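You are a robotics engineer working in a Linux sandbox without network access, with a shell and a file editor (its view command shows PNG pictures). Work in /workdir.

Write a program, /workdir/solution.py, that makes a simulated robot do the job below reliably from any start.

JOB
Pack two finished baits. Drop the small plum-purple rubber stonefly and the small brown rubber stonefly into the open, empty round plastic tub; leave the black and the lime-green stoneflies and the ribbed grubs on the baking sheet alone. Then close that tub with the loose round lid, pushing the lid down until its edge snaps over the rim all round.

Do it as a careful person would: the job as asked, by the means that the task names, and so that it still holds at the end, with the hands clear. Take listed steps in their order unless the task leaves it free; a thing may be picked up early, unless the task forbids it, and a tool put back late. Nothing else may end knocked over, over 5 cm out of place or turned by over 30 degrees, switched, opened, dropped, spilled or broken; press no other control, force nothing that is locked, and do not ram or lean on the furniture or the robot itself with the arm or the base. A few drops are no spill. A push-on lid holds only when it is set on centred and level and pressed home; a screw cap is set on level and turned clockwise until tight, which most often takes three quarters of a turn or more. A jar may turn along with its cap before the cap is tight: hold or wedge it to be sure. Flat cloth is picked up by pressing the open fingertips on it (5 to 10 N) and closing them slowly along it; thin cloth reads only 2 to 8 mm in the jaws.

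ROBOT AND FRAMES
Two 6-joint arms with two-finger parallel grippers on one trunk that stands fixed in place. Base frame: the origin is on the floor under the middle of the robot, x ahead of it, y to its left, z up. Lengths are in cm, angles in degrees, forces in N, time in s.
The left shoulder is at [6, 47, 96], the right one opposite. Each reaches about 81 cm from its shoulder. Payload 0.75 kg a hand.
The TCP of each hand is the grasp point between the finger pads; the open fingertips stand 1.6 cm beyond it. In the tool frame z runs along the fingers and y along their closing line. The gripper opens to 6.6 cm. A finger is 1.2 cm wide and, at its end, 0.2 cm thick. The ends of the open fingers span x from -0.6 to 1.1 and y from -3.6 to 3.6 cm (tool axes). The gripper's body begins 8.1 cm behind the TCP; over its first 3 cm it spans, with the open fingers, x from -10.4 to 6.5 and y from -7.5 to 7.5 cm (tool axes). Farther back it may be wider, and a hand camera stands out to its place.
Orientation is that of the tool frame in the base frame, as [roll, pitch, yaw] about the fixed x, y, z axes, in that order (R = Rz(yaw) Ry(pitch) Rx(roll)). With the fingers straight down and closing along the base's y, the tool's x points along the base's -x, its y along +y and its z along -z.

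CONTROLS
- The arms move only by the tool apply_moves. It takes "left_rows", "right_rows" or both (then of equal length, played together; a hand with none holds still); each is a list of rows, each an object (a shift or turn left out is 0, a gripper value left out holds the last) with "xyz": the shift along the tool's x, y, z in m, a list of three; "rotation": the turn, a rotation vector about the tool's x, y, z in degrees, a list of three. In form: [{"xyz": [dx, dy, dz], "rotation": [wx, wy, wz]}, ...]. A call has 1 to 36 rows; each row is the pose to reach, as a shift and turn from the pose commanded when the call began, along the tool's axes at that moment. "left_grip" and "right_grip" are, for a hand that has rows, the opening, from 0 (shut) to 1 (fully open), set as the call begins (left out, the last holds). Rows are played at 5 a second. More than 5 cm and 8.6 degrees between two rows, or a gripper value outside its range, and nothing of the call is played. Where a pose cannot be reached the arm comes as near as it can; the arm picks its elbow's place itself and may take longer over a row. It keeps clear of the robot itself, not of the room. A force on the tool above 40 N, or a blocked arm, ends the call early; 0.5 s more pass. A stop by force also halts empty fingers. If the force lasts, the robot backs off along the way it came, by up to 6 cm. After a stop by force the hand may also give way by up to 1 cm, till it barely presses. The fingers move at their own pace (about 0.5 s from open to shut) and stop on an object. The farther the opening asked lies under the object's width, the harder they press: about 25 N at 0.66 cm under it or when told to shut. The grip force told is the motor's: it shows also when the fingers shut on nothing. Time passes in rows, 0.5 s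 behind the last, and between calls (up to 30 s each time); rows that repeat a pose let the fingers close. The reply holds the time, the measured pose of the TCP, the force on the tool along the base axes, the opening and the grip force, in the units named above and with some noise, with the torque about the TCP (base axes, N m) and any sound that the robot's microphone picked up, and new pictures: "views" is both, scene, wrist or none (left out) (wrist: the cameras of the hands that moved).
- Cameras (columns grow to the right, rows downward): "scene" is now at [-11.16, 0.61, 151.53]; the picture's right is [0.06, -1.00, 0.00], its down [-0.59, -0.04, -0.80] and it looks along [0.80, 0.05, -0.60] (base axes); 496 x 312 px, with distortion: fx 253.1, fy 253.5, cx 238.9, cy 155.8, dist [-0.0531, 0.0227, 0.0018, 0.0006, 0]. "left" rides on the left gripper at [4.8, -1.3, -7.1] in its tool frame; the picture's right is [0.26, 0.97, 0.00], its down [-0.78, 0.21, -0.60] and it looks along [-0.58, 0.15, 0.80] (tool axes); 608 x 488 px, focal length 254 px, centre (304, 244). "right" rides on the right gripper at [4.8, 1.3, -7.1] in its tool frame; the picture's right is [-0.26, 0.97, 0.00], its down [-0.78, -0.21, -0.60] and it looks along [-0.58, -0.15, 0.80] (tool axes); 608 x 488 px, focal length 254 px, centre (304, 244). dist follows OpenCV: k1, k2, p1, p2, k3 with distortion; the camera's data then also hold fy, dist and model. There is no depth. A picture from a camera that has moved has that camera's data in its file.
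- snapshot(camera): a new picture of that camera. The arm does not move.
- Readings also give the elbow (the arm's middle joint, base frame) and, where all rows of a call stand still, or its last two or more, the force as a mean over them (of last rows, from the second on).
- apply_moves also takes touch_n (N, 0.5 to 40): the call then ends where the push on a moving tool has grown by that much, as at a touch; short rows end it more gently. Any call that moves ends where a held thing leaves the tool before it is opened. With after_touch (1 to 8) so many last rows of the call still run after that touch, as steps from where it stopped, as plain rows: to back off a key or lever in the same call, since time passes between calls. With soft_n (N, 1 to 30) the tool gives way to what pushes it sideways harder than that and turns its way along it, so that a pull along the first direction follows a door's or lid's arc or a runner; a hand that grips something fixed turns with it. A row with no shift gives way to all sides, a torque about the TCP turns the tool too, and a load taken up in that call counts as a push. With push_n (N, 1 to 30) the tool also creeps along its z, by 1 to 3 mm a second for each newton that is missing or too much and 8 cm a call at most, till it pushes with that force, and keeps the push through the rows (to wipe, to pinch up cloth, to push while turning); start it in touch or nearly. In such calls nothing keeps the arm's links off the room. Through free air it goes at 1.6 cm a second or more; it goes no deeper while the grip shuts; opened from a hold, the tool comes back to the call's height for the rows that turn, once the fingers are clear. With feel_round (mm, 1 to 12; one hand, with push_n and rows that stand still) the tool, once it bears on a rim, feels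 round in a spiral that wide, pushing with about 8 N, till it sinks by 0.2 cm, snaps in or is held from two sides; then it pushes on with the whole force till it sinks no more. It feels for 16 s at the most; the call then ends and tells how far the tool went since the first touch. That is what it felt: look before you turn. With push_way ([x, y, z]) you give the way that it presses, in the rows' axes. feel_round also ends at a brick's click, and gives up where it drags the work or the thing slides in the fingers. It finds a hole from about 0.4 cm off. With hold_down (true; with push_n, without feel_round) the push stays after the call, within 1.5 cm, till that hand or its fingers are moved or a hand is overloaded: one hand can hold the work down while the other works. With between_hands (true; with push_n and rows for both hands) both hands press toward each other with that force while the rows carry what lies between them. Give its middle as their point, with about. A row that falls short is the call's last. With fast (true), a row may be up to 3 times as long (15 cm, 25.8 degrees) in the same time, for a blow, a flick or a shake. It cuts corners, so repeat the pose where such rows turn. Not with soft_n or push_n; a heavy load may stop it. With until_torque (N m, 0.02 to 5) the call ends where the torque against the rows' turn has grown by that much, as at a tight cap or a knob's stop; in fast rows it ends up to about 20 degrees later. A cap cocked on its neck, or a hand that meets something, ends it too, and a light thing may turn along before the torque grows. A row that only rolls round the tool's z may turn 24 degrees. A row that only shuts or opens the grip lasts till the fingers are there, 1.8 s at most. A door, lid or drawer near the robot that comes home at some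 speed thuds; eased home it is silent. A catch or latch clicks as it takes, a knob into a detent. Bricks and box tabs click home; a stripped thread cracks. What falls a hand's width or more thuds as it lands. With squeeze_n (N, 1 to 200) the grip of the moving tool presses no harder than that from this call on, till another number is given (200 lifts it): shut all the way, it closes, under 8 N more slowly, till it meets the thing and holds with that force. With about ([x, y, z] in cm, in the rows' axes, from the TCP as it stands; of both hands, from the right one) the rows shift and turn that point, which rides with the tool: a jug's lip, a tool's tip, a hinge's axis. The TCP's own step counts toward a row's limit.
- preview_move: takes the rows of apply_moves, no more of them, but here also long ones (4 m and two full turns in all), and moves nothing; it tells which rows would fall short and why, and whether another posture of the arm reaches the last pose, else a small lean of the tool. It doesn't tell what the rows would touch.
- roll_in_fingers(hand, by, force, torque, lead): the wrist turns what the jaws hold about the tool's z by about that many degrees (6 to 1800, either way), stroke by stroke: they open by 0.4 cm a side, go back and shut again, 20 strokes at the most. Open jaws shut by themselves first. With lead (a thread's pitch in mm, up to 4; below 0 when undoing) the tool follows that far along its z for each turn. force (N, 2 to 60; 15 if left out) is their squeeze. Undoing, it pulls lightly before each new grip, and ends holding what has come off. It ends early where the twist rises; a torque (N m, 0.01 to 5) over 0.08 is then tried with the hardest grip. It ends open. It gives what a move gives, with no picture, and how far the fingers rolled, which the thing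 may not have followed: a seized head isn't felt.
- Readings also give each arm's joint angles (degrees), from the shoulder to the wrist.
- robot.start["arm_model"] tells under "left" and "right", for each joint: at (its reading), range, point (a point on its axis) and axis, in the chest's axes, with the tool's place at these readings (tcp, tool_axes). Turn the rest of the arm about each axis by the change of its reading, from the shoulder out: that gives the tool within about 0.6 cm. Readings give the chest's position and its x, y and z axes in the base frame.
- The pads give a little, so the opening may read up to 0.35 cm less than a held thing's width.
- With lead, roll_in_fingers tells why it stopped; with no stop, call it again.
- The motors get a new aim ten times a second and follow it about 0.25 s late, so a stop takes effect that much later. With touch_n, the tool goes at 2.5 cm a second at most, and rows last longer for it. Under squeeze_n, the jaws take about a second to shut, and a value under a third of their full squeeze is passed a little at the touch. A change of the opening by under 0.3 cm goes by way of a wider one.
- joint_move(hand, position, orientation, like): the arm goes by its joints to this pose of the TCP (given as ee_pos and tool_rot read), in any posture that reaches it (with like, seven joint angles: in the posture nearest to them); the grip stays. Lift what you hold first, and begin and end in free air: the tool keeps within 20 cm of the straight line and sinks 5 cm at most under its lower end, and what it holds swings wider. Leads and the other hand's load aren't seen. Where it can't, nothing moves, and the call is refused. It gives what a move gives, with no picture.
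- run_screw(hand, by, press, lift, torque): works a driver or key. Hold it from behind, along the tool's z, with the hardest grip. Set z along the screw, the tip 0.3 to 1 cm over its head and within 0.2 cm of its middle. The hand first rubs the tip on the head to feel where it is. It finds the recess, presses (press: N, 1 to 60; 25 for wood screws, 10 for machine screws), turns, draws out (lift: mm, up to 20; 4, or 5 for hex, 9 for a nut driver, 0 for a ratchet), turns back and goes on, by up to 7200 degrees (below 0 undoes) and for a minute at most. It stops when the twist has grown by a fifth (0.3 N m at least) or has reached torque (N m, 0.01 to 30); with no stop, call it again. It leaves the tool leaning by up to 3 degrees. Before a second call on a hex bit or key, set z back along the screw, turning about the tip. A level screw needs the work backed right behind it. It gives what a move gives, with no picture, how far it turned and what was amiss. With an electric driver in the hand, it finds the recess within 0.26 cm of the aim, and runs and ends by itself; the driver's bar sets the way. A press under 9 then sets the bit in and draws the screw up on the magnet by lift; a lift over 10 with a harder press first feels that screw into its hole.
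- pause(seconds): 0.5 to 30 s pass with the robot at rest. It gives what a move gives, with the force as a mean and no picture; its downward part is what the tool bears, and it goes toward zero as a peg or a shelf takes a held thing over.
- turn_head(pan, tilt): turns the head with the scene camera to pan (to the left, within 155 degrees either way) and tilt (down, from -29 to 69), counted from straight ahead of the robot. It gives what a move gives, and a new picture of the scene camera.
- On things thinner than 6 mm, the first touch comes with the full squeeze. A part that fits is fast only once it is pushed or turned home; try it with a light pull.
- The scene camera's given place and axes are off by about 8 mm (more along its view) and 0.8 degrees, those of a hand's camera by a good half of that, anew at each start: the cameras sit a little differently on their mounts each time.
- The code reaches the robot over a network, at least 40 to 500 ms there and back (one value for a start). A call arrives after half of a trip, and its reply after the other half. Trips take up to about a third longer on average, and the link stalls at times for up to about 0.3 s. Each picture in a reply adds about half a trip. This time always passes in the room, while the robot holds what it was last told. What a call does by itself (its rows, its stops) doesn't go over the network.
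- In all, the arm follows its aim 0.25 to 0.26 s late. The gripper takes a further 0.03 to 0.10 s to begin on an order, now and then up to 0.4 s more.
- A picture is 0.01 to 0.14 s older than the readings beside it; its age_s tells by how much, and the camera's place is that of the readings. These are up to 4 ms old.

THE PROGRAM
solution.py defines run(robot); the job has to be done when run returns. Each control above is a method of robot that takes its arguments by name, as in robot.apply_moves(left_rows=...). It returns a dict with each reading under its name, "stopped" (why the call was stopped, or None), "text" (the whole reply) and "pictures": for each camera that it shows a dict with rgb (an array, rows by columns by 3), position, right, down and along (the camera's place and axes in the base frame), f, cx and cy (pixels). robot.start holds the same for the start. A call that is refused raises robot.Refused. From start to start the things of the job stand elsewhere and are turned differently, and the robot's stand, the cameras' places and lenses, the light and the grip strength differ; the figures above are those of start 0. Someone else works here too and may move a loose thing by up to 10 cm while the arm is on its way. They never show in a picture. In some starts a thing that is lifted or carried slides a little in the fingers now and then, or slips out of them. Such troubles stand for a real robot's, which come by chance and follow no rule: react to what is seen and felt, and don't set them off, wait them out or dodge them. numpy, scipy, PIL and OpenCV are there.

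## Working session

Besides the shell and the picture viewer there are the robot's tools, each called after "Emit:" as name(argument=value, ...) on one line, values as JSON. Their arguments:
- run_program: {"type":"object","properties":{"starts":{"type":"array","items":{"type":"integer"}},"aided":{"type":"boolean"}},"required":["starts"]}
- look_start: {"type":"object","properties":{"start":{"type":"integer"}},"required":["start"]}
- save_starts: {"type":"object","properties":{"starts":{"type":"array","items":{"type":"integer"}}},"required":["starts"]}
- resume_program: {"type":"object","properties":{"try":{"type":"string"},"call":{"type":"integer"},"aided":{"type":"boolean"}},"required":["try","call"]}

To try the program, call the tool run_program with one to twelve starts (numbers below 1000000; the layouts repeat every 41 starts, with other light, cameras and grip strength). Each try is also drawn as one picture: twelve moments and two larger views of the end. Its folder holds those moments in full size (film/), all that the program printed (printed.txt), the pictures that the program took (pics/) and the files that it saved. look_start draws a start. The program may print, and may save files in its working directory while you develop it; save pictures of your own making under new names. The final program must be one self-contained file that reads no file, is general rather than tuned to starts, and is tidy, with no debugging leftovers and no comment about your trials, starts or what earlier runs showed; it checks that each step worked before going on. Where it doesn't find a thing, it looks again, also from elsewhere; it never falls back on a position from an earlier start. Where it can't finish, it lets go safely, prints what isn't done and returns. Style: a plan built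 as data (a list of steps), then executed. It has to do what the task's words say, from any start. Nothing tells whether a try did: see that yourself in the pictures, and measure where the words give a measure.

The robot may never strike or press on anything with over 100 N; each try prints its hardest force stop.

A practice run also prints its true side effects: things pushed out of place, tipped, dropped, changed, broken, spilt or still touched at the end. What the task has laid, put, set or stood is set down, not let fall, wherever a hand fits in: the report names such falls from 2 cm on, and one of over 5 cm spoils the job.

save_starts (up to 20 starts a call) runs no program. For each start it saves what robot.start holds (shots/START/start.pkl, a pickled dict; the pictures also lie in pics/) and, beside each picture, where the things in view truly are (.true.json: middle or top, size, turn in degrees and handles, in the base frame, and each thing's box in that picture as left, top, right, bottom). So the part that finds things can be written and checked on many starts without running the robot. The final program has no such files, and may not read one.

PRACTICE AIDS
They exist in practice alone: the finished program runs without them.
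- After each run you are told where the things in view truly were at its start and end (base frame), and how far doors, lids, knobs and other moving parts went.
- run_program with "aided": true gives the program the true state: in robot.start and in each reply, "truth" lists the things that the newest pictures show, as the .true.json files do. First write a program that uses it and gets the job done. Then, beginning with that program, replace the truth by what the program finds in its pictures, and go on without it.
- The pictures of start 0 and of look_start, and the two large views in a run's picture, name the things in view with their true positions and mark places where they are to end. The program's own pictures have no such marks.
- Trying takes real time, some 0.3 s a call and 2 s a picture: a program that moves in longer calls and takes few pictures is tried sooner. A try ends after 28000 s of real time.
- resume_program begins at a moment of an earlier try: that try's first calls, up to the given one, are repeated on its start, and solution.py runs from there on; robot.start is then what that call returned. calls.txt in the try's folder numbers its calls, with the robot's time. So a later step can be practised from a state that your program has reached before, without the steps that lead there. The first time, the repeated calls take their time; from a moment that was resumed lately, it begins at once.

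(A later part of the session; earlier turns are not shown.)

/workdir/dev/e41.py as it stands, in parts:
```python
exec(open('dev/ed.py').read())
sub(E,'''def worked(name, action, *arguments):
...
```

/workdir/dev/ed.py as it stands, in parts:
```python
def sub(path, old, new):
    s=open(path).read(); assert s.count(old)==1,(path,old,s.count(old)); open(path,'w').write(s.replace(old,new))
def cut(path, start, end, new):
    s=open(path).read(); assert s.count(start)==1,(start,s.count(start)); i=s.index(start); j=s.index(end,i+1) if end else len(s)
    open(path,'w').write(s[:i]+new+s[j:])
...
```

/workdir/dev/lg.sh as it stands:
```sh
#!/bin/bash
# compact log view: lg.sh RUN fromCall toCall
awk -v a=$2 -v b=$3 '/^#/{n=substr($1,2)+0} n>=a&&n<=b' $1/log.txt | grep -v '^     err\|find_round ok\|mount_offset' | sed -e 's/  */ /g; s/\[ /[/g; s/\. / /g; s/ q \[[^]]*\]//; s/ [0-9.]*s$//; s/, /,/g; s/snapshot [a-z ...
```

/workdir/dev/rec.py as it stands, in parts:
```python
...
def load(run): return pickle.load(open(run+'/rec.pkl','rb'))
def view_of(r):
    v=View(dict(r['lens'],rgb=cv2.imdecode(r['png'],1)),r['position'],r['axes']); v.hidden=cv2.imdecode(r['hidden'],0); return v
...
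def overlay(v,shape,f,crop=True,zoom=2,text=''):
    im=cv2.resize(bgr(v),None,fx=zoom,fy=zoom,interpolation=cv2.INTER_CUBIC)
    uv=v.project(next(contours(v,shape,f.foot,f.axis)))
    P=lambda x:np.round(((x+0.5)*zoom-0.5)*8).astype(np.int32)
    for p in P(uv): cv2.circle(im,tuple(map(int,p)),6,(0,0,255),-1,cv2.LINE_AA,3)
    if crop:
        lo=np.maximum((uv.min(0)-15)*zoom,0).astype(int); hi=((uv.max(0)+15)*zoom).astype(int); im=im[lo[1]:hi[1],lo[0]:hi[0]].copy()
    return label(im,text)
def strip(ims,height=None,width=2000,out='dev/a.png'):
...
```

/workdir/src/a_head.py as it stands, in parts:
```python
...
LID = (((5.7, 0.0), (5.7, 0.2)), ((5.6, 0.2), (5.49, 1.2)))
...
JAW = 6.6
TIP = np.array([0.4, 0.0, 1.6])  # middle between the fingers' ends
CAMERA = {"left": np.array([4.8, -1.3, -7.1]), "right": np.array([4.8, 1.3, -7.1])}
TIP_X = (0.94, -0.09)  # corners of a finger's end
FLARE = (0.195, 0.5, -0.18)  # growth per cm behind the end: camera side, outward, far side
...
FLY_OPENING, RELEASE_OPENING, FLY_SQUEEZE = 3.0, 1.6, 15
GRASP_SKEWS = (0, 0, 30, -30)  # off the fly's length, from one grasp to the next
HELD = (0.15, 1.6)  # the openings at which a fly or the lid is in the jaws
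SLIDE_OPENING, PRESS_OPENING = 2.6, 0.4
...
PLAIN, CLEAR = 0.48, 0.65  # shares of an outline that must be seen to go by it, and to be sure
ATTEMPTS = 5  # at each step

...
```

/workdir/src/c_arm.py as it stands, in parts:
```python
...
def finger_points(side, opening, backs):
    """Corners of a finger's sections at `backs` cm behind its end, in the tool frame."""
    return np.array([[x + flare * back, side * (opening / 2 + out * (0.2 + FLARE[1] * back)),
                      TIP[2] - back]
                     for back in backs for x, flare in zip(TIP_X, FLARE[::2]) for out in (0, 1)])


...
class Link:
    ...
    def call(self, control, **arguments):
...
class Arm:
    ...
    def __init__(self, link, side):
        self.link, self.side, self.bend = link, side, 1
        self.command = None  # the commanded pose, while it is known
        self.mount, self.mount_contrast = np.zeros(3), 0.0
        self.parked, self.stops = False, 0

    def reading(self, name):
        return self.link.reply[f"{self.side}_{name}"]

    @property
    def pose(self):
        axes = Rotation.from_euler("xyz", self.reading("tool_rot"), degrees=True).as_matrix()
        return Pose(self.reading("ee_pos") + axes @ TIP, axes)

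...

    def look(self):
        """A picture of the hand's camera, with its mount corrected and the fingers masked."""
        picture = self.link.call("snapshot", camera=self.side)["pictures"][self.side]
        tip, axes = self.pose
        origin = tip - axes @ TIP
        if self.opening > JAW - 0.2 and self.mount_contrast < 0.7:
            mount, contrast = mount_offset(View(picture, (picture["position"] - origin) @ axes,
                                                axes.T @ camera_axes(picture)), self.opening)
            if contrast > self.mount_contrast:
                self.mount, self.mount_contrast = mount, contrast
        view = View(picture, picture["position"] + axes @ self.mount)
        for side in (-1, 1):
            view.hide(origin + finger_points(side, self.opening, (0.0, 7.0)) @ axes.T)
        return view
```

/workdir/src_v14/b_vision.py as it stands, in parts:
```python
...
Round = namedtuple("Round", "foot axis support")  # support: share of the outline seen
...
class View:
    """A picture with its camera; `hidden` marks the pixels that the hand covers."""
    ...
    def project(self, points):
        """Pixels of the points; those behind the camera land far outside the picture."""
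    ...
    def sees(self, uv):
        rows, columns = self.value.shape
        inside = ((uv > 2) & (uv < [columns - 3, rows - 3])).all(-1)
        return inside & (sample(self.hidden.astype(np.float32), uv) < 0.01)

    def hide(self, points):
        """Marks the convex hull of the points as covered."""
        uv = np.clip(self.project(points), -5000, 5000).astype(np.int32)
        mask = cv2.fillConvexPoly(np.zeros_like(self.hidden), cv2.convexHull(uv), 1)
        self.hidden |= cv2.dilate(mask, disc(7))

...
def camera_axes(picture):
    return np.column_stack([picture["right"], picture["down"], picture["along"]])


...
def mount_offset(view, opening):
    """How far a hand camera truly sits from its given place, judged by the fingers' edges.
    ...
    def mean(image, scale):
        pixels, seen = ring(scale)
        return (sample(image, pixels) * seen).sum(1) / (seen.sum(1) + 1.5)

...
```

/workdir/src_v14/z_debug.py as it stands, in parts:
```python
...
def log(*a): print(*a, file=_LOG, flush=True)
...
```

Emit:
run_program(starts=[205,206,207,208,209,210,211,216,217,219,220,221], aided=true)

```text
start 205: the program ran to its end; ended at 258 s after 139 calls; force stops 0; side effects: none; picture: runs/073_start205/film.png
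truly, at the start (base frame, cm): plum stonefly middle [54.7, 14.6, 94.3], turned 140.0 degrees; bait tub middle [46.1, 1.4, 97.0], turned 109.0 degrees; brown stonefly middle [36.6, 15.2, 94.3], turned 14.0 degrees; jug cap middle [67.1, 20.4, 101.2], turned -45.0 degrees; tub lid middle [69.4, 19.5, 99.9], turned -45.0 degrees
truly, at the end (base frame, cm): bait tub middle [46.2, 2.6, 97.0], turned 106.0 degrees
truly, parts that move: hook drawer slides from 0 (shut) to 300 (open) mm: 0 at the start, 0 to 0 on the way, 0 at the end; tool drawer slides from 0 (shut) to 300 (open) mm: 0 at the start, 0 to 0 on the way, 0 at the end
done

start 206: the program ran to its end; ended at 313 s after 162 calls; force stops 0; side effects: none; picture: runs/073_start206/film.png
truly, at the start (base frame, cm): bait tub middle [32.2, 14.1, 97.0], turned 81.0 degrees; jug cap middle [61.9, 17.0, 101.2], turned -90.0 degrees; tool drawer middle [43.6, -32.4, 83.5], slid to 0.0 (shut 0.0, open 30.0); tub lid middle [62.9, 14.7, 99.9], turned -90.0 degrees; plastisol puck middle [62.9, 14.7, 96.7], turned -90.0 degrees; bait tub middle [62.9, 14.7, 97.4], turned -90.0 degrees; hook drawer middle [43.6, 10.4, 83.5], slid to 0.0 (shut 0.0, open 30.0); tub lid middle [42.0, -5.0, 94.6], turned -90.0 degrees; chartreuse bottle cap middle [56.0, -82.0, 108.0], turned -90.0 degrees
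truly, at the end (base frame, cm): bait tub middle [30.7, 14.1, 97.0], turned 80.0 degrees; tub lid middle [30.7, 14.1, 99.6], turned -80.0 degrees; tool drawer middle [43.6, -32.4, 83.5], slid to 0.0 (shut 0.0, open 30.0); chartreuse bottle cap middle [56.0, -82.0, 108.0], turned -90.0 degrees
truly, parts that move: tool drawer slides from 0 (shut) to 300 (open) mm: 0 at the start, 0 to 0 on the way, 0 at the end; hook drawer slides from 0 (shut) to 300 (open) mm: 0 at the start, 0 to 0 on the way, 0 at the end
pick up the plum stonefly: the plum stonefly is no longer where it was
done

start 207: the program ran to its end; ended at 312 s after 133 calls; force stops 0; side effects: none; picture: runs/073_start207/film.png
truly, at the start (base frame, cm): plum stonefly middle [52.5, 27.0, 94.3], turned 27.0 degrees; bait tub middle [43.7, 7.9, 97.0], turned 99.0 degrees; brown stonefly middle [42.5, 29.9, 94.3], turned -133.0 degrees; tool drawer middle [48.6, -37.4, 83.5], slid to 0.0 (shut 0.0, open 30.0); jug cap middle [66.9, 12.0, 101.2], turned -90.0 degrees; tub lid middle [47.0, -10.0, 94.6], turned -90.0 degrees; hook drawer middle [48.6, 5.4, 83.5], slid to 0.0 (shut 0.0, open 30.0); tub lid middle [67.9, 9.7, 99.9], turned -90.0 degrees
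truly, at the end (base frame, cm): bait tub middle [41.9, 8.3, 97.0], turned 104.0 degrees; tool drawer middle [48.6, -37.4, 83.5], slid to 0.0 (shut 0.0, open 30.0); tub lid middle [41.9, 8.5, 99.7], turned -93.0 degrees
truly, parts that move: tool drawer slides from 0 (shut) to 300 (open) mm: 0 at the start, 0 to 0 on the way, 0 at the end; hook drawer slides from 0 (shut) to 300 (open) mm: 0 at the start, 0 to 0 on the way, 0 at the end
done

start 208: the program ran to its end; ended at 260 s after 137 calls; force stops 0; side effects: none; picture: runs/073_start208/film.png
truly, at the start (base frame, cm): plum stonefly middle [48.1, 26.9, 94.3], turned -166.0 degrees; bait tub middle [39.8, 8.6, 97.0], turned 74.0 degrees; brown stonefly middle [28.1, 22.2, 94.3], turned 136.0 degrees; jug cap middle [61.9, 17.0, 101.2], turned -90.0 degrees; tool drawer middle [43.6, -32.4, 83.5], slid to 0.0 (shut 0.0, open 30.0); tub lid middle [42.0, -5.0, 94.6], turned -90.0 degrees; tub lid middle [62.9, 14.7, 99.9], turned -90.0 degrees; hook drawer middle [43.6, 10.4, 83.5], slid to 0.0 (shut 0.0, open 30.0); plastisol puck middle [62.9, 14.7, 96.7], turned -90.0 degrees; bait tub middle [62.9, 14.7, 97.4], turned -90.0 degrees; chartreuse bottle cap middle [56.0, -82.0, 108.0], turned -90.0 degrees
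truly, at the end (base frame, cm): bait tub middle [37.8, 9.1, 97.0], turned 74.0 degrees; tool drawer middle [43.6, -32.4, 83.5], slid to 0.0 (shut 0.0, open 30.0); tub lid middle [37.8, 9.1, 99.6], turned -76.0 degrees; chartreuse bottle cap middle [56.0, -82.0, 108.0], turned -90.0 degrees
truly, parts that move: tool drawer slides from 0 (shut) to 300 (open) mm: 0 at the start, 0 to 0 on the way, 0 at the end; hook drawer slides from 0 (shut) to 300 (open) mm: 0 at the start, 0 to 0 on the way, 0 at the end
done

start 209: the program ran to its end; ended at 239 s after 132 calls; force stops 0; side effects: none; picture: runs/073_start209/film.png
truly, at the start (base frame, cm): plum stonefly middle [49.6, 15.2, 94.3], turned 85.0 degrees; bait tub middle [33.8, 14.1, 97.0], turned 176.0 degrees; brown stonefly middle [30.9, 28.4, 94.3], turned -129.0 degrees; jug cap middle [61.9, 17.0, 101.2], turned -90.0 degrees; tool drawer middle [43.6, -32.4, 83.5], slid to 0.0 (shut 0.0, open 30.0); tub lid middle [62.9, 14.7, 99.9], turned -90.0 degrees; plastisol puck middle [62.9, 14.7, 96.7], turned -90.0 degrees; bait tub middle [62.9, 14.7, 97.4], turned -90.0 degrees; hook drawer middle [43.6, 10.4, 83.5], slid to 0.0 (shut 0.0, open 30.0); tub lid middle [42.0, -5.0, 94.6], turned -90.0 degrees; chartreuse bottle cap middle [56.0, -82.0, 108.0], turned -90.0 degrees
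truly, at the end (base frame, cm): bait tub middle [33.5, 14.4, 97.0], turned 174.0 degrees; tub lid middle [33.5, 14.4, 99.6], turned -82.0 degrees; tool drawer middle [43.6, -32.4, 83.5], slid to 0.0 (shut 0.0, open 30.0); chartreuse bottle cap middle [56.0, -82.0, 108.0], turned -90.0 degrees
truly, parts that move: tool drawer slides from 0 (shut) to 300 (open) mm: 0 at the start, 0 to 0 on the way, 0 at the end; hook drawer slides from 0 (shut) to 300 (open) mm: 0 at the start, 0 to 0 on the way, 0 at the end
done

start 210: the program ran to its end; ended at 257 s after 133 calls; force stops 0; side effects: none; picture: runs/073_start210/film.png
truly, at the start (base frame, cm): plum stonefly middle [41.5, 26.0, 94.3], turned 174.0 degrees; bait tub middle [37.1, 4.8, 97.0], turned -169.0 degrees; brown stonefly middle [46.3, 28.4, 94.3], turned -71.0 degrees; tool drawer middle [43.6, -37.4, 83.5], slid to 0.0 (shut 0.0, open 30.0); jug cap middle [61.9, 12.0, 101.2], turned -90.0 degrees; tub lid middle [62.9, 9.7, 99.9], turned -90.0 degrees; tub lid middle [42.0, -10.0, 94.6], turned -90.0 degrees; hook drawer middle [43.6, 5.4, 83.5], slid to 0.0 (shut 0.0, open 30.0); plastisol puck middle [62.9, 9.7, 96.7], turned -90.0 degrees; bait tub middle [62.9, 9.7, 97.4], turned -90.0 degrees
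truly, at the end (base frame, cm): bait tub middle [35.9, 6.3, 97.0], turned -174.0 degrees; tool drawer middle [43.6, -37.4, 83.5], slid to 0.0 (shut 0.0, open 30.0); tub lid middle [35.9, 6.3, 99.6], turned -90.0 degrees
truly, parts that move: tool drawer slides from 0 (shut) to 300 (open) mm: 0 at the start, 0 to 0 on the way, 0 at the end; hook drawer slides from 0 (shut) to 300 (open) mm: 0 at the start, 0 to 0 on the way, 0 at the end
done

start 211: the program ran to its end; ended at 251 s after 130 calls; force stops 0; side effects: none; picture: runs/073_start211/film.png
truly, at the start (base frame, cm): plum stonefly middle [44.4, 24.1, 94.3], turned -50.0 degrees; bait tub middle [43.7, 8.8, 97.0], turned -90.0 degrees; brown stonefly middle [34.0, 28.6, 94.3], turned 35.0 degrees; jug cap middle [61.9, 17.0, 101.2], turned -90.0 degrees; tool drawer middle [43.6, -32.4, 83.5], slid to 0.0 (shut 0.0, open 30.0); tub lid middle [62.9, 14.7, 99.9], turned -90.0 degrees; plastisol puck middle [62.9, 14.7, 96.7], turned -90.0 degrees; bait tub middle [62.9, 14.7, 97.4], turned -90.0 degrees; hook drawer middle [43.6, 10.4, 83.5], slid to 0.0 (shut 0.0, open 30.0); tub lid middle [42.0, -5.0, 94.6], turned -90.0 degrees; chartreuse bottle cap middle [56.0, -82.0, 108.0], turned -90.0 degrees
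truly, at the end (base frame, cm): bait tub middle [42.1, 9.3, 97.0], turned -89.0 degrees; tool drawer middle [43.6, -32.4, 83.5], slid to 0.0 (shut 0.0, open 30.0); tub lid middle [42.1, 9.3, 99.6], turned -71.0 degrees; chartreuse bottle cap middle [56.0, -82.0, 108.0], turned -90.0 degrees
truly, parts that move: tool drawer slides from 0 (shut) to 300 (open) mm: 0 at the start, 0 to 0 on the way, 0 at the end; hook drawer slides from 0 (shut) to 300 (open) mm: 0 at the start, 0 to 0 on the way, 0 at the end
done

start 216: the program ran to its end; ended at 267 s after 132 calls; force stops 0; side effects: none; picture: runs/073_start216/film.png
truly, at the start (base frame, cm): plum stonefly middle [48.7, 27.2, 94.3], turned 152.0 degrees; bait tub middle [37.2, 11.0, 97.0], turned 17.0 degrees; brown stonefly middle [28.8, 22.4, 94.3], turned -106.0 degrees; tool drawer middle [43.6, -32.4, 83.5], slid to 0.0 (shut 0.0, open 30.0); jug cap middle [61.9, 17.0, 101.2], turned -90.0 degrees; tub lid middle [62.9, 14.7, 99.9], turned -90.0 degrees; hook drawer middle [43.6, 10.4, 83.5], slid to 0.0 (shut 0.0, open 30.0); plastisol puck middle [62.9, 14.7, 96.7], turned -90.0 degrees; bait tub middle [62.9, 14.7, 97.4], turned -90.0 degrees; chartreuse bottle cap middle [56.0, -82.0, 108.0], turned -90.0 degrees; tub lid middle [42.0, -5.0, 94.6], turned -90.0 degrees
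truly, at the end (base frame, cm): bait tub middle [36.2, 11.6, 97.0], turned 19.0 degrees; tool drawer middle [43.6, -32.4, 83.5], slid to 0.0 (shut 0.0, open 30.0); tub lid middle [36.2, 11.6, 99.6], turned -82.0 degrees; chartreuse bottle cap middle [56.0, -82.0, 108.0], turned -90.0 degrees
truly, parts that move: tool drawer slides from 0 (shut) to 300 (open) mm: 0 at the start, 0 to 0 on the way, 0 at the end; hook drawer slides from 0 (shut) to 300 (open) mm: 0 at the start, 0 to 0 on the way, 0 at the end
done

start 217: the program ran to its end; ended at 266 s after 135 calls; force stops 0; side effects: none; picture: runs/073_start217/film.png
truly, at the start (base frame, cm): plum stonefly middle [42.1, 19.2, 94.3], turned 173.0 degrees; bait tub middle [40.0, 10.3, 97.0], turned -87.0 degrees; brown stonefly middle [41.4, 30.1, 94.3], turned -106.0 degrees; jug cap middle [61.9, 17.0, 101.2], turned -90.0 degrees; tub lid middle [42.0, -5.0, 94.6], turned -90.0 degrees; tool drawer middle [43.6, -32.4, 83.5], slid to 0.0 (shut 0.0, open 30.0); tub lid middle [62.9, 14.7, 99.9], turned -90.0 degrees; hook drawer middle [43.6, 10.4, 83.5], slid to 0.0 (shut 0.0, open 30.0); plastisol puck middle [62.9, 14.7, 96.7], turned -90.0 degrees; bait tub middle [62.9, 14.7, 97.4], turned -90.0 degrees; chartreuse bottle cap middle [56.0, -82.0, 108.0], turned -90.0 degrees
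truly, at the end (base frame, cm): bait tub middle [38.7, 10.5, 97.0], turned -82.0 degrees; tool drawer middle [43.6, -32.4, 83.5], slid to 0.0 (shut 0.0, open 30.0); tub lid middle [38.7, 10.5, 99.6], turned -74.0 degrees; chartreuse bottle cap middle [56.0, -82.0, 108.0], turned -90.0 degrees
truly, parts that move: tool drawer slides from 0 (shut) to 300 (open) mm: 0 at the start, 0 to 0 on the way, 0 at the end; hook drawer slides from 0 (shut) to 300 (open) mm: 0 at the start, 0 to 0 on the way, 0 at the end
done

start 219: the program ran to its end; ended at 275 s after 141 calls; force stops 0; side effects: none; picture: runs/073_start219/film.png
truly, at the start (base frame, cm): plum stonefly middle [39.5, 31.3, 94.3], turned 179.0 degrees; bait tub middle [34.3, 11.1, 97.0], turned -23.0 degrees; brown stonefly middle [31.2, 26.1, 94.3], turned -125.0 degrees; tool drawer middle [43.6, -32.4, 83.5], slid to 0.0 (shut 0.0, open 30.0); jug cap middle [61.9, 17.0, 101.2], turned -90.0 degrees; tub lid middle [62.9, 14.7, 99.9], turned -90.0 degrees; chartreuse bottle cap middle [56.0, -82.0, 108.0], turned -90.0 degrees; hook drawer middle [43.6, 10.4, 83.5], slid to 0.0 (shut 0.0, open 30.0)
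truly, at the end (base frame, cm): bait tub middle [33.3, 11.5, 97.0], turned -20.0 degrees; tool drawer middle [43.6, -32.4, 83.5], slid to 0.0 (shut 0.0, open 30.0); tub lid middle [33.3, 11.5, 99.6], turned -91.0 degrees; chartreuse bottle cap middle [56.0, -82.0, 108.0], turned -90.0 degrees
truly, parts that move: tool drawer slides from 0 (shut) to 300 (open) mm: 0 at the start, 0 to 0 on the way, 0 at the end; hook drawer slides from 0 (shut) to 300 (open) mm: 0 at the start, 0 to 0 on the way, 0 at the end
done

start 220: the program ran to its end; ended at 274 s after 149 calls; force stops 0; side effects: none; picture: runs/073_start220/film.png
truly, at the start (base frame, cm): plum stonefly middle [39.5, 28.7, 94.3], turned -86.0 degrees; bait tub middle [45.7, 10.4, 97.0], turned 119.0 degrees; brown stonefly middle [39.2, 23.5, 94.3], turned 36.0 degrees; tool drawer middle [48.6, -37.4, 83.5], slid to 0.0 (shut 0.0, open 30.0)
truly, at the end (base frame, cm): bait tub middle [44.6, 10.3, 97.0], turned 122.0 degrees; tool drawer middle [48.6, -37.4, 83.5], slid to 0.0 (shut 0.0, open 30.0); tub lid middle [44.6, 10.3, 99.6], turned -80.0 degrees
truly, parts that move: tool drawer slides from 0 (shut) to 300 (open) mm: 0 at the start, 0 to 0 on the way, 0 at the end; hook drawer slides from 0 (shut) to 300 (open) mm: 0 at the start, 0 to 0 on the way, 0 at the end
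pick up the plum stonefly: the plum stonefly is no longer where it was
done

start 221: the program ran to its end; ended at 323 s after 137 calls; force stops 0; side effects: none; picture: runs/073_start221/film.png
truly, at the start (base frame, cm): plum stonefly middle [39.1, 27.5, 94.3], turned -160.0 degrees; bait tub middle [40.1, 16.6, 97.0], turned -40.0 degrees; brown stonefly middle [54.8, 41.2, 94.3], turned -179.0 degrees; tool drawer middle [48.6, -27.4, 83.5], slid to 0.0 (shut 0.0, open 30.0); jug cap middle [66.9, 22.0, 101.2], turned -90.0 degrees; tub lid middle [47.0, 0.0, 94.6], turned -90.0 degrees; hook drawer middle [48.6, 15.4, 83.5], slid to 0.0 (shut 0.0, open 30.0)
truly, at the end (base frame, cm): plum stonefly middle [41.5, 16.6, 94.7], turned 143.0 degrees; bait tub middle [40.8, 16.6, 97.0], turned -38.0 degrees; brown stonefly middle [42.2, 15.2, 94.7], turned 150.0 degrees; tool drawer middle [48.6, -27.4, 83.5], slid to 0.0 (shut 0.0, open 30.0)
truly, parts that move: tool drawer slides from 0 (shut) to 300 (open) mm: 0 at the start, 0 to 0 on the way, 0 at the end; hook drawer slides from 0 (shut) to 300 (open) mm: 0 at the start, 0 to 0 on the way, 0 at the end
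slide the lid over the edge: the lid is no longer where it was
slide the lid over the edge: the lid is no longer where it was
slide the lid over the edge: the lid is no longer where it was
slide the lid over the edge: the lid is no longer where it was
slide the lid over the edge: the lid does not lie near the bench's edge
not done: slide the lid over the edge, pinch the lid, hook the lid on the tub, let the lid down, look at the lid, level the lid, keep the tub in its place, press the lid home
```

```bash
cd /workdir; python3 dev/sum.py runs/073* | cut -c1-200; n=$(grep -n "== slide the lid near" runs/073_start221/log.txt | head -1 | cut -d: -f1); c=$(sed -n "$n,\$p" runs/073_start221/log.txt | grep -m1 '^#' | cut -d' ' -f1 | tr -d '#'); W=150 dev/lg.sh runs/073_start221 $c $((c+36)) | sed 's/pl\[[^]]*\] y[-0-9]* //; s/br\[[^]]*\] y[-0-9]* //'
```

```text
073_start205 t258 op0.75 -0.1,0.4,2.6/0 m0.3 [0.2 -0.6] stray [-0.2 0.4] P SNAP done
073_start206 t313 <pick up the pl: the plum stonefly is no longer where it was> op0.75 0.0,0.0,2.7/0 m0.9 [-0.4 -0.8] stray [-0.6 0.4] SNAP P done
073_start207 t312 op0.77 0.1,0.2,2.7/0 m0.7 [-0.5 -0.6] stray [-0.4 0.7] P SNAP done
073_start208 t260 op0.71 0.0,0.1,2.7/0 m2.0 [-0.1 -0.6] stray [-1.1 0.7] SNAP P done
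073_start209 t239 op0.74 0.1,0.0,2.7/0 m0.3 [-0.5 -0.5] stray [0.2 0.2] SNAP P done
073_start210 t257 op0.74 -0.2,0.2,2.7/0 m0.9 [-0.9 1. ] stray [-0.6 -0.1] SNAP P done
073_start211 t251 op0.74 0.0,0.1,2.7/0 m1.4 [-0.5 0.1] stray [-0.9 0.1] SNAP P done
073_start216 t267 op0.64 0.0,0.0,2.7/0 m1.1 [-0.2 -0.9] stray [-0.7 0.8] SNAP P done
073_start217 t266 op0.74 -0.1,0.2,2.7/0 m1.0 [-0.1 -0.7] stray [-0.8 0.6] SNAP P done
073_start219 t275 op0.75 0.0,0.0,2.7/0 m1.0 [-0.2 -0.3] stray [-0.5 0.5] SNAP P done
073_start220 t274 <pick up the pl: the plum stonefly is no longer where it was> op0.74 0.1,0.0,2.7/0 m1.1 [-0.8 -0.4] stray [-0.4 0.3] SNAP P done
073_start221 t323 <slide the lid : the lid is no longer where it was> <slide the lid : the lid is no longer where it was> <slide the lid : the lid is no longer where it was> <slide the lid : the lid i
#66 l r17 tip [29.97 46.94 116.04] op 6.59
#67 r r22 tip [45.75 -5 102.93] op 6.63
#68 S tub[40.8,16.6,97.0] t0 lid[47.0,0.0,94.6] t0
 fit [46.76 -0.38 93.89] axis [3 -1.5] sup 0.74
#69 r r5 tip [43.61 -3.85 103.91] op 6.63
#70 S tub[40.8,16.6,97.0] t0 lid[47.0,0.0,94.6] t0
 fit [46.48 -0.26 93.84] axis [3 -1.5] sup 0.90
#71 r r5 tip [43.8 -2.12 101.61] op 6.63
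#72 r r2 right 0.39 tip [43.95 -2.07 101.69] op 2.61
#73 r r6 tip [45.65 -0.05 96.71] op 2.61
#74 r r13 push_n: 6 tip [46.03 0.39 95.54] op 2.58 [3.4,6.8,9.4]
#75 r r16 push_n: 6 tip [39.86 0.3 95.49] op 2.54 [13.7,14.9,11.2]
#76 r r3 tip [38.93 0.23 95.82] op 2.61
#77 r r2 tip [38.93 0.27 97.03] op 2.61
#78 r r1 tip [38.95 0.29 97.51] op 2.61
#79 r jm tip [38.86 0.3 97.19] op 2.61
== slide the lid over the edge
#80 r r26 tip [36.42 0.32 105.34] op 2.61
#81 r r2 right 1.0 tip [36.39 0.34 105.38] op 6.58
#82 S tub[40.8,16.6,97.0] t0 lid[40.7,0.1,94.6] t0
 fit [39.84 -0.45 93.2 ] axis [3 -0.2] sup 0.98
 find_front_edge [30.14 -0.45 93.2 ] 0.0
#83 r r33 tip [36.47 -1.02 106.33] op 6.58
#84 S tub[40.8,16.6,97.0] t0 lid[40.7,0.1,94.6] t0
 fit [40.01 -0.55 93.23] axis [3.2 -0.6] sup 0.92
 find_front_edge [30.31 -0.55 93.23] 0.0
#85 r r11 tip [40.67 -2.23 101.18] op 6.58
#86 r r2 right 0.39 tip [40.67 -2.26 101.19] op 2.59
#87 r r6 tip [42.11 -0.42 96 ] op 2.59
#88 r r13 push_n: 6 tip [42.46 0.04 95.53] op 2.57 [11.1,12.8,17.1]
#89 r r18 push_n: 6 tip [35.19 -0.05 95.5 ] op 2.53 [11.5,11.6,12.1]
#90 r r3 tip [34.15 -0.19 95.88] op 2.62
#91 r r2 tip [34.1 -0.17 97.05] op 2.62
#92 r r1 tip [34.13 -0.12 97.55] op 2.62
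#93 r jm tip [34.06 -0.17 97.24] op 2.62
#94 r r11 tip [36.6 -1.09 106.23] op 2.62
#95 r r2 right 1.0 tip [36.59 -1.07 106.24] op 6.62
#96 S tub[40.8,16.6,97.0] t0 lid[33.0,0.1,94.6] t0
 fit [32.29 -0.52 93.75] axis [2 0.3] sup 0.47
 fit [32.27 -0.45 93.73] axis [0.3 4.6] sup 0.37
 fit [32.26 -0.49 93.74] axis [1.5 1.1] sup 0.37
 fit [32.38 -0.43 93.75] axis [2.2 4.8] sup 0.34
 fit [32.6 0.41 90.76] axis [0.6 -0.3] sup 0.47
!! TROUBLE the lid is no longer where it was
== find the things
#97 r r22 tip [29.89 -47.02 116 ] op 6.62
#98 turn_head None tub[40.8,16.6,97.0] t0 br[42.2,15.2,94.7] y150
 fit [43.01 16.28 94 ] axis [-0 -0.] sup 0.86
 fit [35.17 -0.44 94 ] axis [-0.2 0 ] sup 0.83
 find_front_edge [32.97 -0.44 94 ] 0.0
 ff []
== look into the tub
#99 l r17 tip [42.39 16.79 107.75] op 6.59
#100 S tub[40.8,16.6,97.0] t0 lid[33.0,0.1,94.6] t0
 fit [41.41 16.45 93.97] axis [-2.3 -0.5] sup 0.74
 ff_in_tub plum: [0.5 0.1 0.7],brown: [1.2 -1.4 0.7]
== pick up the plum stonefly
== drop the plum stonefly
== pick up the brown stonefly
== drop the brown stonefly
== slide the lid near the edge
== slide the lid over the edge
#101 l r17 tip [29.91 47.09 116.34] op 6.59
#102 r r23 tip [36.4 0.18 105.46] op 6.62
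```

```bash
cd /workdir; W=130 dev/lg.sh runs/073_start221 103 140 | sed 's/pl\[[^]]*\] y[-0-9]* //; s/br\[[^]]*\] y[-0-9]* //' | grep -v "^==" | head -70; cat > dev/t_221.py <<'E'
exec(open('dev/rec.py').read())
ims=[]
for r in load('runs/073_start221'):
    if r['f']=='fit_round' and r['n'] in (84,96,103) and r['args'][0]==LID and not any(n==r['n'] for n,_ in ims):
        v=view_of(r); f=Round(*r['out']); ims.append((r['n'],overlay(v,LID,f,crop=False,zoom=1,text='%d %.2f'%(r['n'],f.support))))
strip([i for _,i in ims])
E
python3 dev/t_221.py
```

```text
#103 S tub[40.8,16.6,97.0] t0 lid[33.0,0.1,94.6] t0
 fit [32.11 -0.47 93.74] axis [2.7 -0.7] sup 0.78
 find_front_edge [30.11 -0.47 93.74] 0.0
#104 r r33 tip [36.44 -1 106.92] op 6.62
#105 S tub[40.8,16.6,97.0] t0 lid[33.0,0.1,94.6] t0
 fit [32.25 -0.48 93.73] axis [0 4.2] sup 0.42
 fit [32.24 -0.46 93.73] axis [-0.4 5.1] sup 0.42
 fit [32.25 -0.49 93.71] axis [0.8 2.8] sup 0.42
 fit [31.36 0.98 97.3 ] axis [-0.3 0.7] sup 0.08
 fit [32.28 -0.53 93.69] axis [1.5 1.2] sup 0.33
!! TROUBLE the lid is no longer where it was
#106 r r22 tip [29.96 -46.91 115.96] op 6.62
#107 turn_head None tub[40.8,16.6,97.0] t0 br[42.2,15.2,94.7] y150
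 fit [43.02 16.28 94 ] axis [-0 -0.] sup 0.86
 fit [35.15 -0.45 94 ] axis [-0.2 0 ] sup 0.81
 find_front_edge [32.95 -0.45 94 ] 0.0
 ff []
#108 l r17 tip [42.44 16.83 107.77] op 6.59
#109 S tub[40.8,16.6,97.0] t0 lid[33.0,0.1,94.6] t0
 fit [41.39 16.34 93.86] axis [-1.2 0.7] sup 0.74
 ff_in_tub plum: [0.5 0.2 0.7],brown: [1.2 -1.4 0.7]
#110 l r17 tip [30 46.93 116.13] op 6.59
#111 r r23 tip [36.45 0.27 105.61] op 6.62
#112 S tub[40.8,16.6,97.0] t0 lid[33.0,0.1,94.6] t0
 fit [32.12 -0.45 93.77] axis [2.7 -0.9] sup 0.79
 find_front_edge [30.12 -0.45 93.77] 0.0
#113 r r4 tip [34.13 -4.96 109.95] op 6.62
#114 r jm tip [34.63 -5.57 110.56] op 6.62
#115 r r6 tip [36.52 -1.07 106.83] op 6.62
#116 S tub[40.8,16.6,97.0] t0 lid[33.0,0.1,94.6] t0
 fit [32.23 -0.48 93.69] axis [-0.5 4.5] sup 0.43
 fit [32.21 -0.47 93.7 ] axis [-1.1 5.5] sup 0.41
 fit [32.24 -0.5 93.69] axis [0.1 3.6] sup 0.40
 fit [32.45 -0.34 93.77] axis [5.5 2.6] sup 0.25
 fit [32.29 -0.52 93.66] axis [0.8 0.7] sup 0.29
!! TROUBLE the lid is no longer where it was
#117 r r22 tip [30.1 -46.96 116.01] op 6.62
#118 turn_head None tub[40.8,16.6,97.0] t0 br[42.2,15.2,94.7] y150
 fit [43.01 16.28 94 ] axis [-0 -0.] sup 0.86
 fit [35.16 -0.45 94 ] axis [-0.2 0 ] sup 0.82
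 find_front_edge [32.96 -0.45 94 ] 0.0
 ff []
#119 l r17 tip [42.46 16.84 107.73] op 6.59
#120 S tub[40.8,16.6,97.0] t0 lid[33.0,0.1,94.6] t0
 fit [41.42 16.42 93.94] axis [-2.1 -0.4] sup 0.72
 ff_in_tub plum: [0.5 0.2 0.7],brown: [1.2 -1.4 0.7]
#121 l r17 tip [29.93 46.97 116.19] op 6.59
#122 r r23 tip [36.54 0.17 105.5 ] op 6.62
#123 S tub[40.8,16.6,97.0] t0 lid[33.0,0.1,94.6] t0
 fit [32.09 -0.47 93.77] axis [2.8 -0.8] sup 0.77
 find_front_edge [30.09 -0.47 93.77] 0.0
#124 r r4 tip [34.11 -5 109.98] op 6.62
#125 r jm tip [34.56 -5.62 110.63] op 6.62
#126 r r6 tip [36.56 -0.99 106.83] op 6.62
#127 S tub[40.8,16.6,97.0] t0 lid[33.0,0.1,94.6] t0
 fit [32.25 -0.51 93.73] axis [1 1.9] sup 0.43
 fit [32.24 -0.46 93.74] axis [-0.1 5.2] sup 0.39
 fit [32.24 -0.49 93.72] axis [0.1 3.4] sup 0.41
 fit [32.41 -0.39 93.77] axis [2.2 1.7] sup 0.23
 fit [32.25 -0.52 93.73] axis [1.6 0.7] sup 0.45
!! TROUBLE the lid is no longer where it was
#128 r r22 tip [29.93 -47.06 116.01] op 6.62
#129 turn_head None tub[40.8,16.6,97.0] t0 br[42.2,15.2,94.7] y150
 fit [43.01 16.28 94 ] axis [-0 -0.] sup 0.86
 fit [35.15 -0.45 94 ] axis [-0.2 0 ] sup 0.81
 find_front_edge [32.95 -0.45 94 ] 0.0
 ff [brown [30.1 -5.7] y170 s0.46]
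#130 l r17 tip [42.42 16.75 107.72] op 6.59
#131 S tub[40.8,16.6,97.0] t0 lid[33.0,0.1,94.6] t0
 fit [41.4 16.43 93.97] axis [-2.2 -0.5] sup 0.74Traceback (most recent call last):
  File "/workdir/dev/t_221.py", line 1, in <module>
    exec(open('dev/rec.py').read())
    ~~~~^^^^^^^^^^^^^^^^^^^^^^^^^^^
  File "<string>", line 44, in <module>
IndexError: list index out of range
```

View /workdir/dev/a.png

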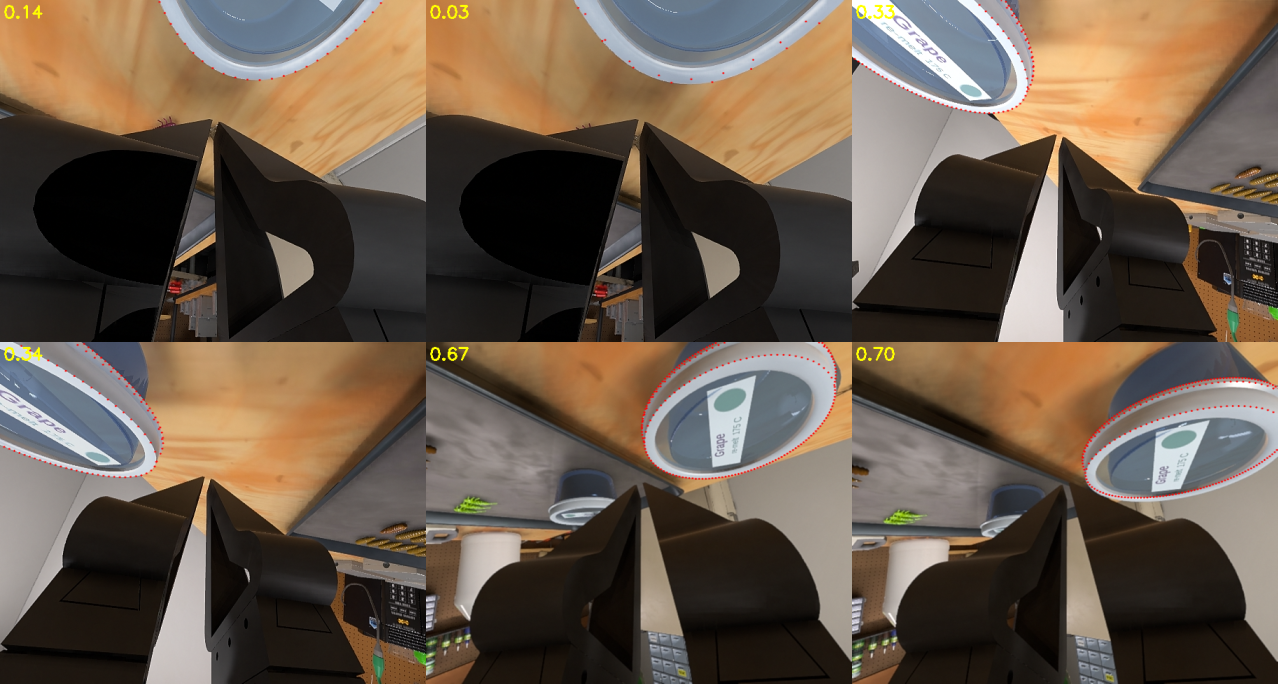

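```bash
cd /workdir; sed -i "1s/.*/import sys; sys.path.insert(0,'dev'); from rec import */" dev/t_221.py; python3 dev/t_221.py;  W=130 dev/lg.sh runs/073_start221 132 140 | sed 's/pl\[[^]]*\] y[-0-9]* //; s/br\[[^]]*\] y[-0-9]* //' | grep -v "^==" | head -70
```

```text
#132 l r17 tip [29.8 47 116.08] op 6.59
#133 r r23 tip [36.32 0.21 105.48] op 6.62
#134 S tub[40.8,16.6,97.0] t0 lid[33.0,0.1,94.6] t0
 fit [32.09 -0.45 93.77] axis [2.4 -0.7] sup 0.78
 find_front_edge [30.09 -0.45 93.77] 0.0
#135 r r33 tip [36.52 -1.02 106.99] op 6.62
#136 S tub[40.8,16.6,97.0] t0 lid[33.0,0.1,94.6] t0
 fit [32.23 -0.45 93.71] axis [-0.3 4.6] sup 0.40
 fit [32.21 -0.43 93.72] axis [-0.9 5.4] sup 0.39
 fit [32.22 -0.45 93.71] axis [-0.5 4.5] sup 0.39
 fit [32.27 -0.53 93.73] axis [2.7 -0.7] sup 0.49
 fit [32.24 -0.49 93.71] axis [2.5 -1.1] sup 0.50
 find_front_edge None
!! TROUBLE the lid does not lie near the benchs edge
#137 r r22 tip [29.91 -46.81 115.96] op 6.62
```

View /workdir/dev/a.png

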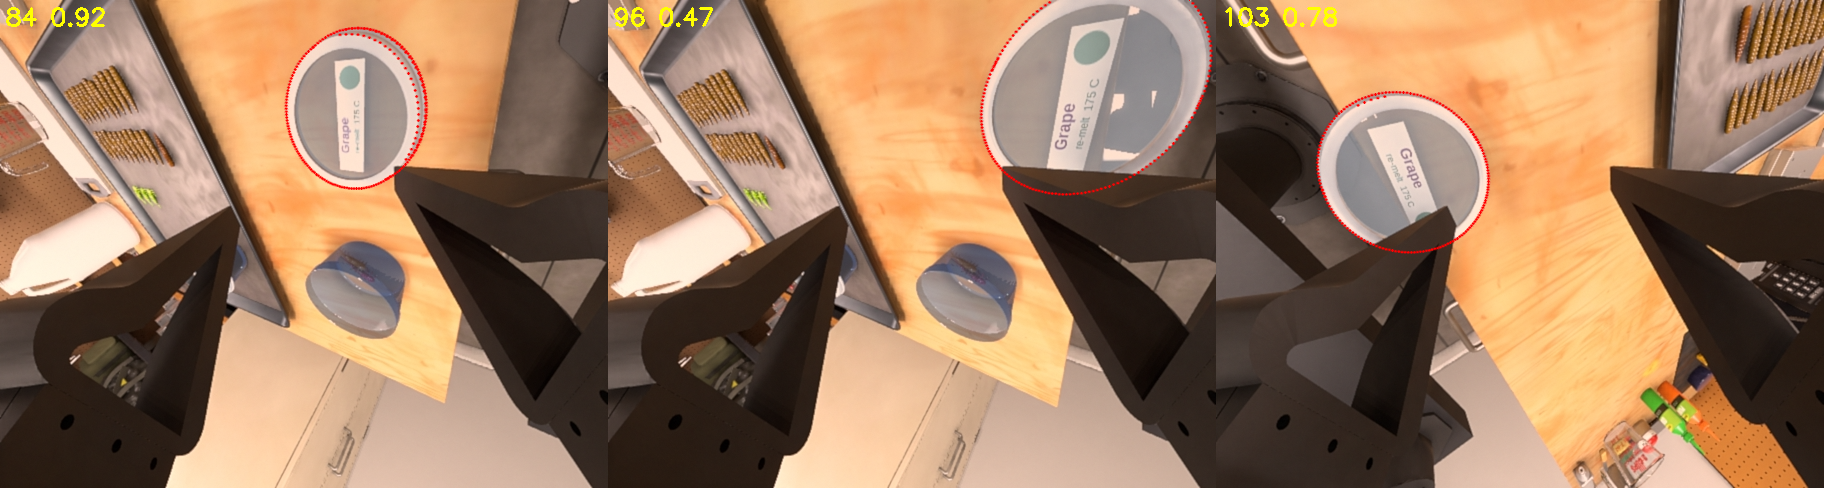

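```bash
cd /workdir; cat > dev/t_sup.py <<'E'
import glob,re,sys,numpy as np,collections
S=collections.defaultdict(list)
for f in sorted(sum((glob.glob('runs/%s*/log.txt'%p) for p in sys.argv[1:]),[])):
    step='';k=0;cur=None
    for l in open(f):
        if l.startswith('=='): step=l[3:].strip();k=0
        m=re.match(r'#(\d+) (snapshot|turn_head)',l)
        if m: k+=1; cur=[0,f.split('/')[1]+'#'+m.group(1)]; S[(step,min(k,7))].append(cur)
        m=re.search(r'fit_round .* sup ([\d.]+)',l)
        if m and cur:
            cur[0]=float(m.group(1)) if step in('hook the lid on the tub',) else max(cur[0],float(m.group(1)))
for key,v in S.items():
    v=sorted(x for x in v if x[0]>0)
    if v: print('%-28s'%key[0],key[1],'n%3d'%len(v),'med %.2f'%v[len(v)//2][0],' '.join('%.2f(%s)'%(a,b.replace('_start',':')) for a,b in v[:4]))
E
python3 dev/t_sup.py 068 069 070 072 073
```

```text
find the things              1 n 56 med 0.89 0.84(070:133#5) 0.84(072:192#5) 0.85(072:174#5) 0.86(073:221#107)
slide the lid near the edge  1 n 41 med 0.92 0.58(070:131#61) 0.59(073:206#87) 0.66(072:182#66) 0.69(069:127#7)
slide the lid over the edge  1 n 45 med 0.94 0.77(073:221#123) 0.78(073:221#103) 0.78(073:221#134) 0.79(073:221#112)
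slide the lid over the edge  2 n 45 med 0.94 0.42(073:221#105) 0.43(073:221#116) 0.45(073:221#127) 0.50(073:221#136)
slide the lid over the edge  3 n 41 med 0.90 0.47(073:221#96) 0.77(069:104#31) 0.78(068:104#31) 0.79(068:123#33)
pinch the lid                1 n 40 med 0.74 0.57(072:174#99) 0.64(068:90#37) 0.64(072:130#107) 0.64(073:207#89)
pinch the lid                2 n 40 med 0.98 0.95(068:111#38) 0.96(068:90#39) 0.96(070:128#93) 0.96(070:129#93)
pinch the lid                3 n 40 med 0.98 0.92(068:124#40) 0.96(072:188#94) 0.96(073:211#93) 0.97(070:128#95)
pinch the lid                4 n 40 med 0.79 0.56(070:133#105) 0.60(073:216#98) 0.64(070:136#116) 0.65(070:135#97)
hook the lid on the tub      1 n 40 med 0.75 0.56(072:188#99) 0.59(070:134#100) 0.64(073:209#100) 0.66(070:131#114)
hook the lid on the tub      2 n 40 med 0.48 0.31(070:134#103) 0.35(073:211#100) 0.36(070:132#128) 0.37(068:124#47)
hook the lid on the tub      3 n 40 med 0.50 0.36(070:134#105) 0.37(068:124#49) 0.38(070:132#130) 0.39(073:208#109)
hook the lid on the tub      4 n 40 med 0.42 0.30(070:134#107) 0.34(073:208#111) 0.35(068:124#51) 0.35(073:211#104)
hook the lid on the tub      5 n 40 med 0.42 0.37(068:124#53) 0.38(072:174#118) 0.39(070:134#109) 0.39(072:173#109)
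look at the lid              1 n 49 med 0.93 0.77(068:123#63) 0.77(068:90#66) 0.80(068:111#64) 0.81(068:111#120)
level the lid                1 n 20 med 0.68 0.56(068:104#235) 0.57(068:104#184) 0.58(068:124#69) 0.59(068:124#234)
level the lid                2 n 19 med 0.96 0.81(068:90#73) 0.83(068:104#72) 0.83(072:172#128) 0.88(069:124#72)
level the lid                3 n 19 med 0.24 0.12(068:104#189) 0.14(068:104#240) 0.14(068:124#74) 0.15(068:124#125)
level the lid                4 n 19 med 0.18 0.03(068:124#127) 0.03(068:124#241) 0.03(068:124#292) 0.03(068:124#76)
press the lid home           1 n 48 med 0.92 0.72(070:132#150) 0.74(072:186#124) 0.81(068:90#117) 0.82(072:172#151)
press the lid home           2 n 20 med 0.95 0.82(072:172#162) 0.83(068:90#119) 0.84(068:124#206) 0.87(072:174#144)
press the lid home           3 n  9 med 0.90 0.86(068:124#102) 0.87(068:124#216) 0.89(068:111#104) 0.90(068:123#125)
keep the tub in its place    1 n  5 med 0.90 0.84(068:104#135) 0.89(068:111#73) 0.90(068:111#148) 0.94(068:124#133)
level the lid                5 n 10 med 0.95 0.80(068:90#88) 0.86(068:111#143) 0.87(068:123#160) 0.87(068:123#83)
level the lid                6 n  6 med 0.90 0.63(069:124#92) 0.79(068:90#93) 0.87(068:123#88) 0.90(069:125#95)
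level the lid                7 n 23 med 0.59 0.08(068:123#98) 0.10(068:123#96) 0.16(069:124#99) 0.23(069:127#98)
pinch the lid                5 n  6 med 0.71 0.65(072:172#99) 0.69(073:217#100) 0.70(070:128#100) 0.71(069:125#45)
look into the tub            1 n 46 med 0.79 0.65(072:182#9) 0.66(072:192#7) 0.67(070:128#7) 0.67(070:131#7)
look into the tub            2 n  5 med 0.85 0.76(073:205#9) 0.78(072:182#11) 0.85(070:128#9) 0.94(073:206#26)
drop the plum stonefly       1 n 32 med 0.72 0.61(072:174#27) 0.62(073:217#24) 0.63(072:187#33) 0.65(070:130#25)
drop the plum stonefly       2 n 32 med 0.81 0.65(070:129#33) 0.66(072:174#35) 0.68(072:187#35) 0.70(070:133#36)
drop the brown stonefly      1 n 36 med 0.72 0.59(070:130#50) 0.61(072:130#68) 0.62(072:174#61) 0.64(070:129#50)
drop the brown stonefly      2 n 31 med 0.81 0.67(072:174#69) 0.71(073:205#67) 0.73(072:130#76) 0.74(070:129#58)
slide the lid near the edge  2 n  4 med 0.90 0.90(070:131#63) 0.90(073:206#89) 0.90(073:221#70) 0.95(072:182#68)
slide the lid over the edge  4 n  1 med 0.96 0.96(070:131#101)
hook the lid on the tub      6 n  1 med 0.43 0.43(072:186#108)
drop the plum stonefly       3 n  1 med 0.78 0.78(072:187#44)
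```

```bash
cd /workdir; cp -r src src_v15; cat > dev/e42.py <<'E'
exec(open('dev/ed.py').read())
sub(A,'''CAMERA = {"left": np.array([4.8, -1.3, -7.1]), "right": np.array([4.8, 1.3, -7.1])}
''','')
sub(A,'''GRASP_SKEWS = (0, 0, 30, -30)  # off the fly's length, from one grasp to the next
''','')
sub(A,'ATTEMPTS = 5  # at each step','ATTEMPTS = 6  # in a row, at each step')
sub(C,'''        self.parked, self.stops = False, 0
''','''        self.parked, self.stops = False, 0
        self.eye = self.tool_view(link.reply["pictures"][side])  # to plan looks with
        for finger in (-1, 1):
            self.eye.hide(finger_points(finger, JAW, (0.0, 7.0)))
''')
cut(C,'''    def look(self):''','''        view = View(picture, picture["position"] + axes @ self.mount)''','''    def tool_view(self, picture):
        """A picture of the hand's camera, placed in the tool frame."""
        tip, axes = self.pose
        return View(picture, (picture["position"] - tip) @ axes + TIP, axes.T @ camera_axes(picture))

    def in_sight(self, pose, points):
        """The share of the points that the camera would see past the open fingers at `pose`."""
        return self.eye.sees(self.eye.project((points - pose.tip) @ pose.axes + TIP)).mean()

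    def look(self):
        """A picture of the hand's camera, with its mount corrected and the fingers masked."""
        picture = self.link.call("snapshot", camera=self.side)["pictures"][self.side]
        if self.opening > JAW - 0.2 and self.mount_contrast < 0.7:
            mount, contrast = mount_offset(self.tool_view(picture), self.opening)
            if contrast > self.mount_contrast:
                self.mount, self.mount_contrast = mount, contrast
''')
E
cat dev/ed.py; python3 dev/e42.py; tail -22 src/c_arm.py
```

```text
def sub(path, old, new):
    s=open(path).read(); assert s.count(old)==1,(path,old,s.count(old)); open(path,'w').write(s.replace(old,new))
def cut(path, start, end, new):
    s=open(path).read(); assert s.count(start)==1,(start,s.count(start)); i=s.index(start); j=s.index(end,i+1) if end else len(s)
    open(path,'w').write(s[:i]+new+s[j:])
A,B,C,D,E=['/workdir/src/%s.py'%n for n in('a_head','b_vision','c_arm','d_job','e_plan')]
        self.swing(self.pose, self.bend)

    def tool_view(self, picture):
        """A picture of the hand's camera, placed in the tool frame."""
        tip, axes = self.pose
        return View(picture, (picture["position"] - tip) @ axes + TIP, axes.T @ camera_axes(picture))

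    def in_sight(self, pose, points):
        """The share of the points that the camera would see past the open fingers at `pose`."""
        return self.eye.sees(self.eye.project((points - pose.tip) @ pose.axes + TIP)).mean()

    def look(self):
        """A picture of the hand's camera, with its mount corrected and the fingers masked."""
        picture = self.link.call("snapshot", camera=self.side)["pictures"][self.side]
        if self.opening > JAW - 0.2 and self.mount_contrast < 0.7:
            mount, contrast = mount_offset(self.tool_view(picture), self.opening)
            if contrast > self.mount_contrast:
                self.mount, self.mount_contrast = mount, contrast
        view = View(picture, picture["position"] + axes @ self.mount)
        for side in (-1, 1):
            view.hide(origin + finger_points(side, self.opening, (0.0, 7.0)) @ axes.T)
        return view
```

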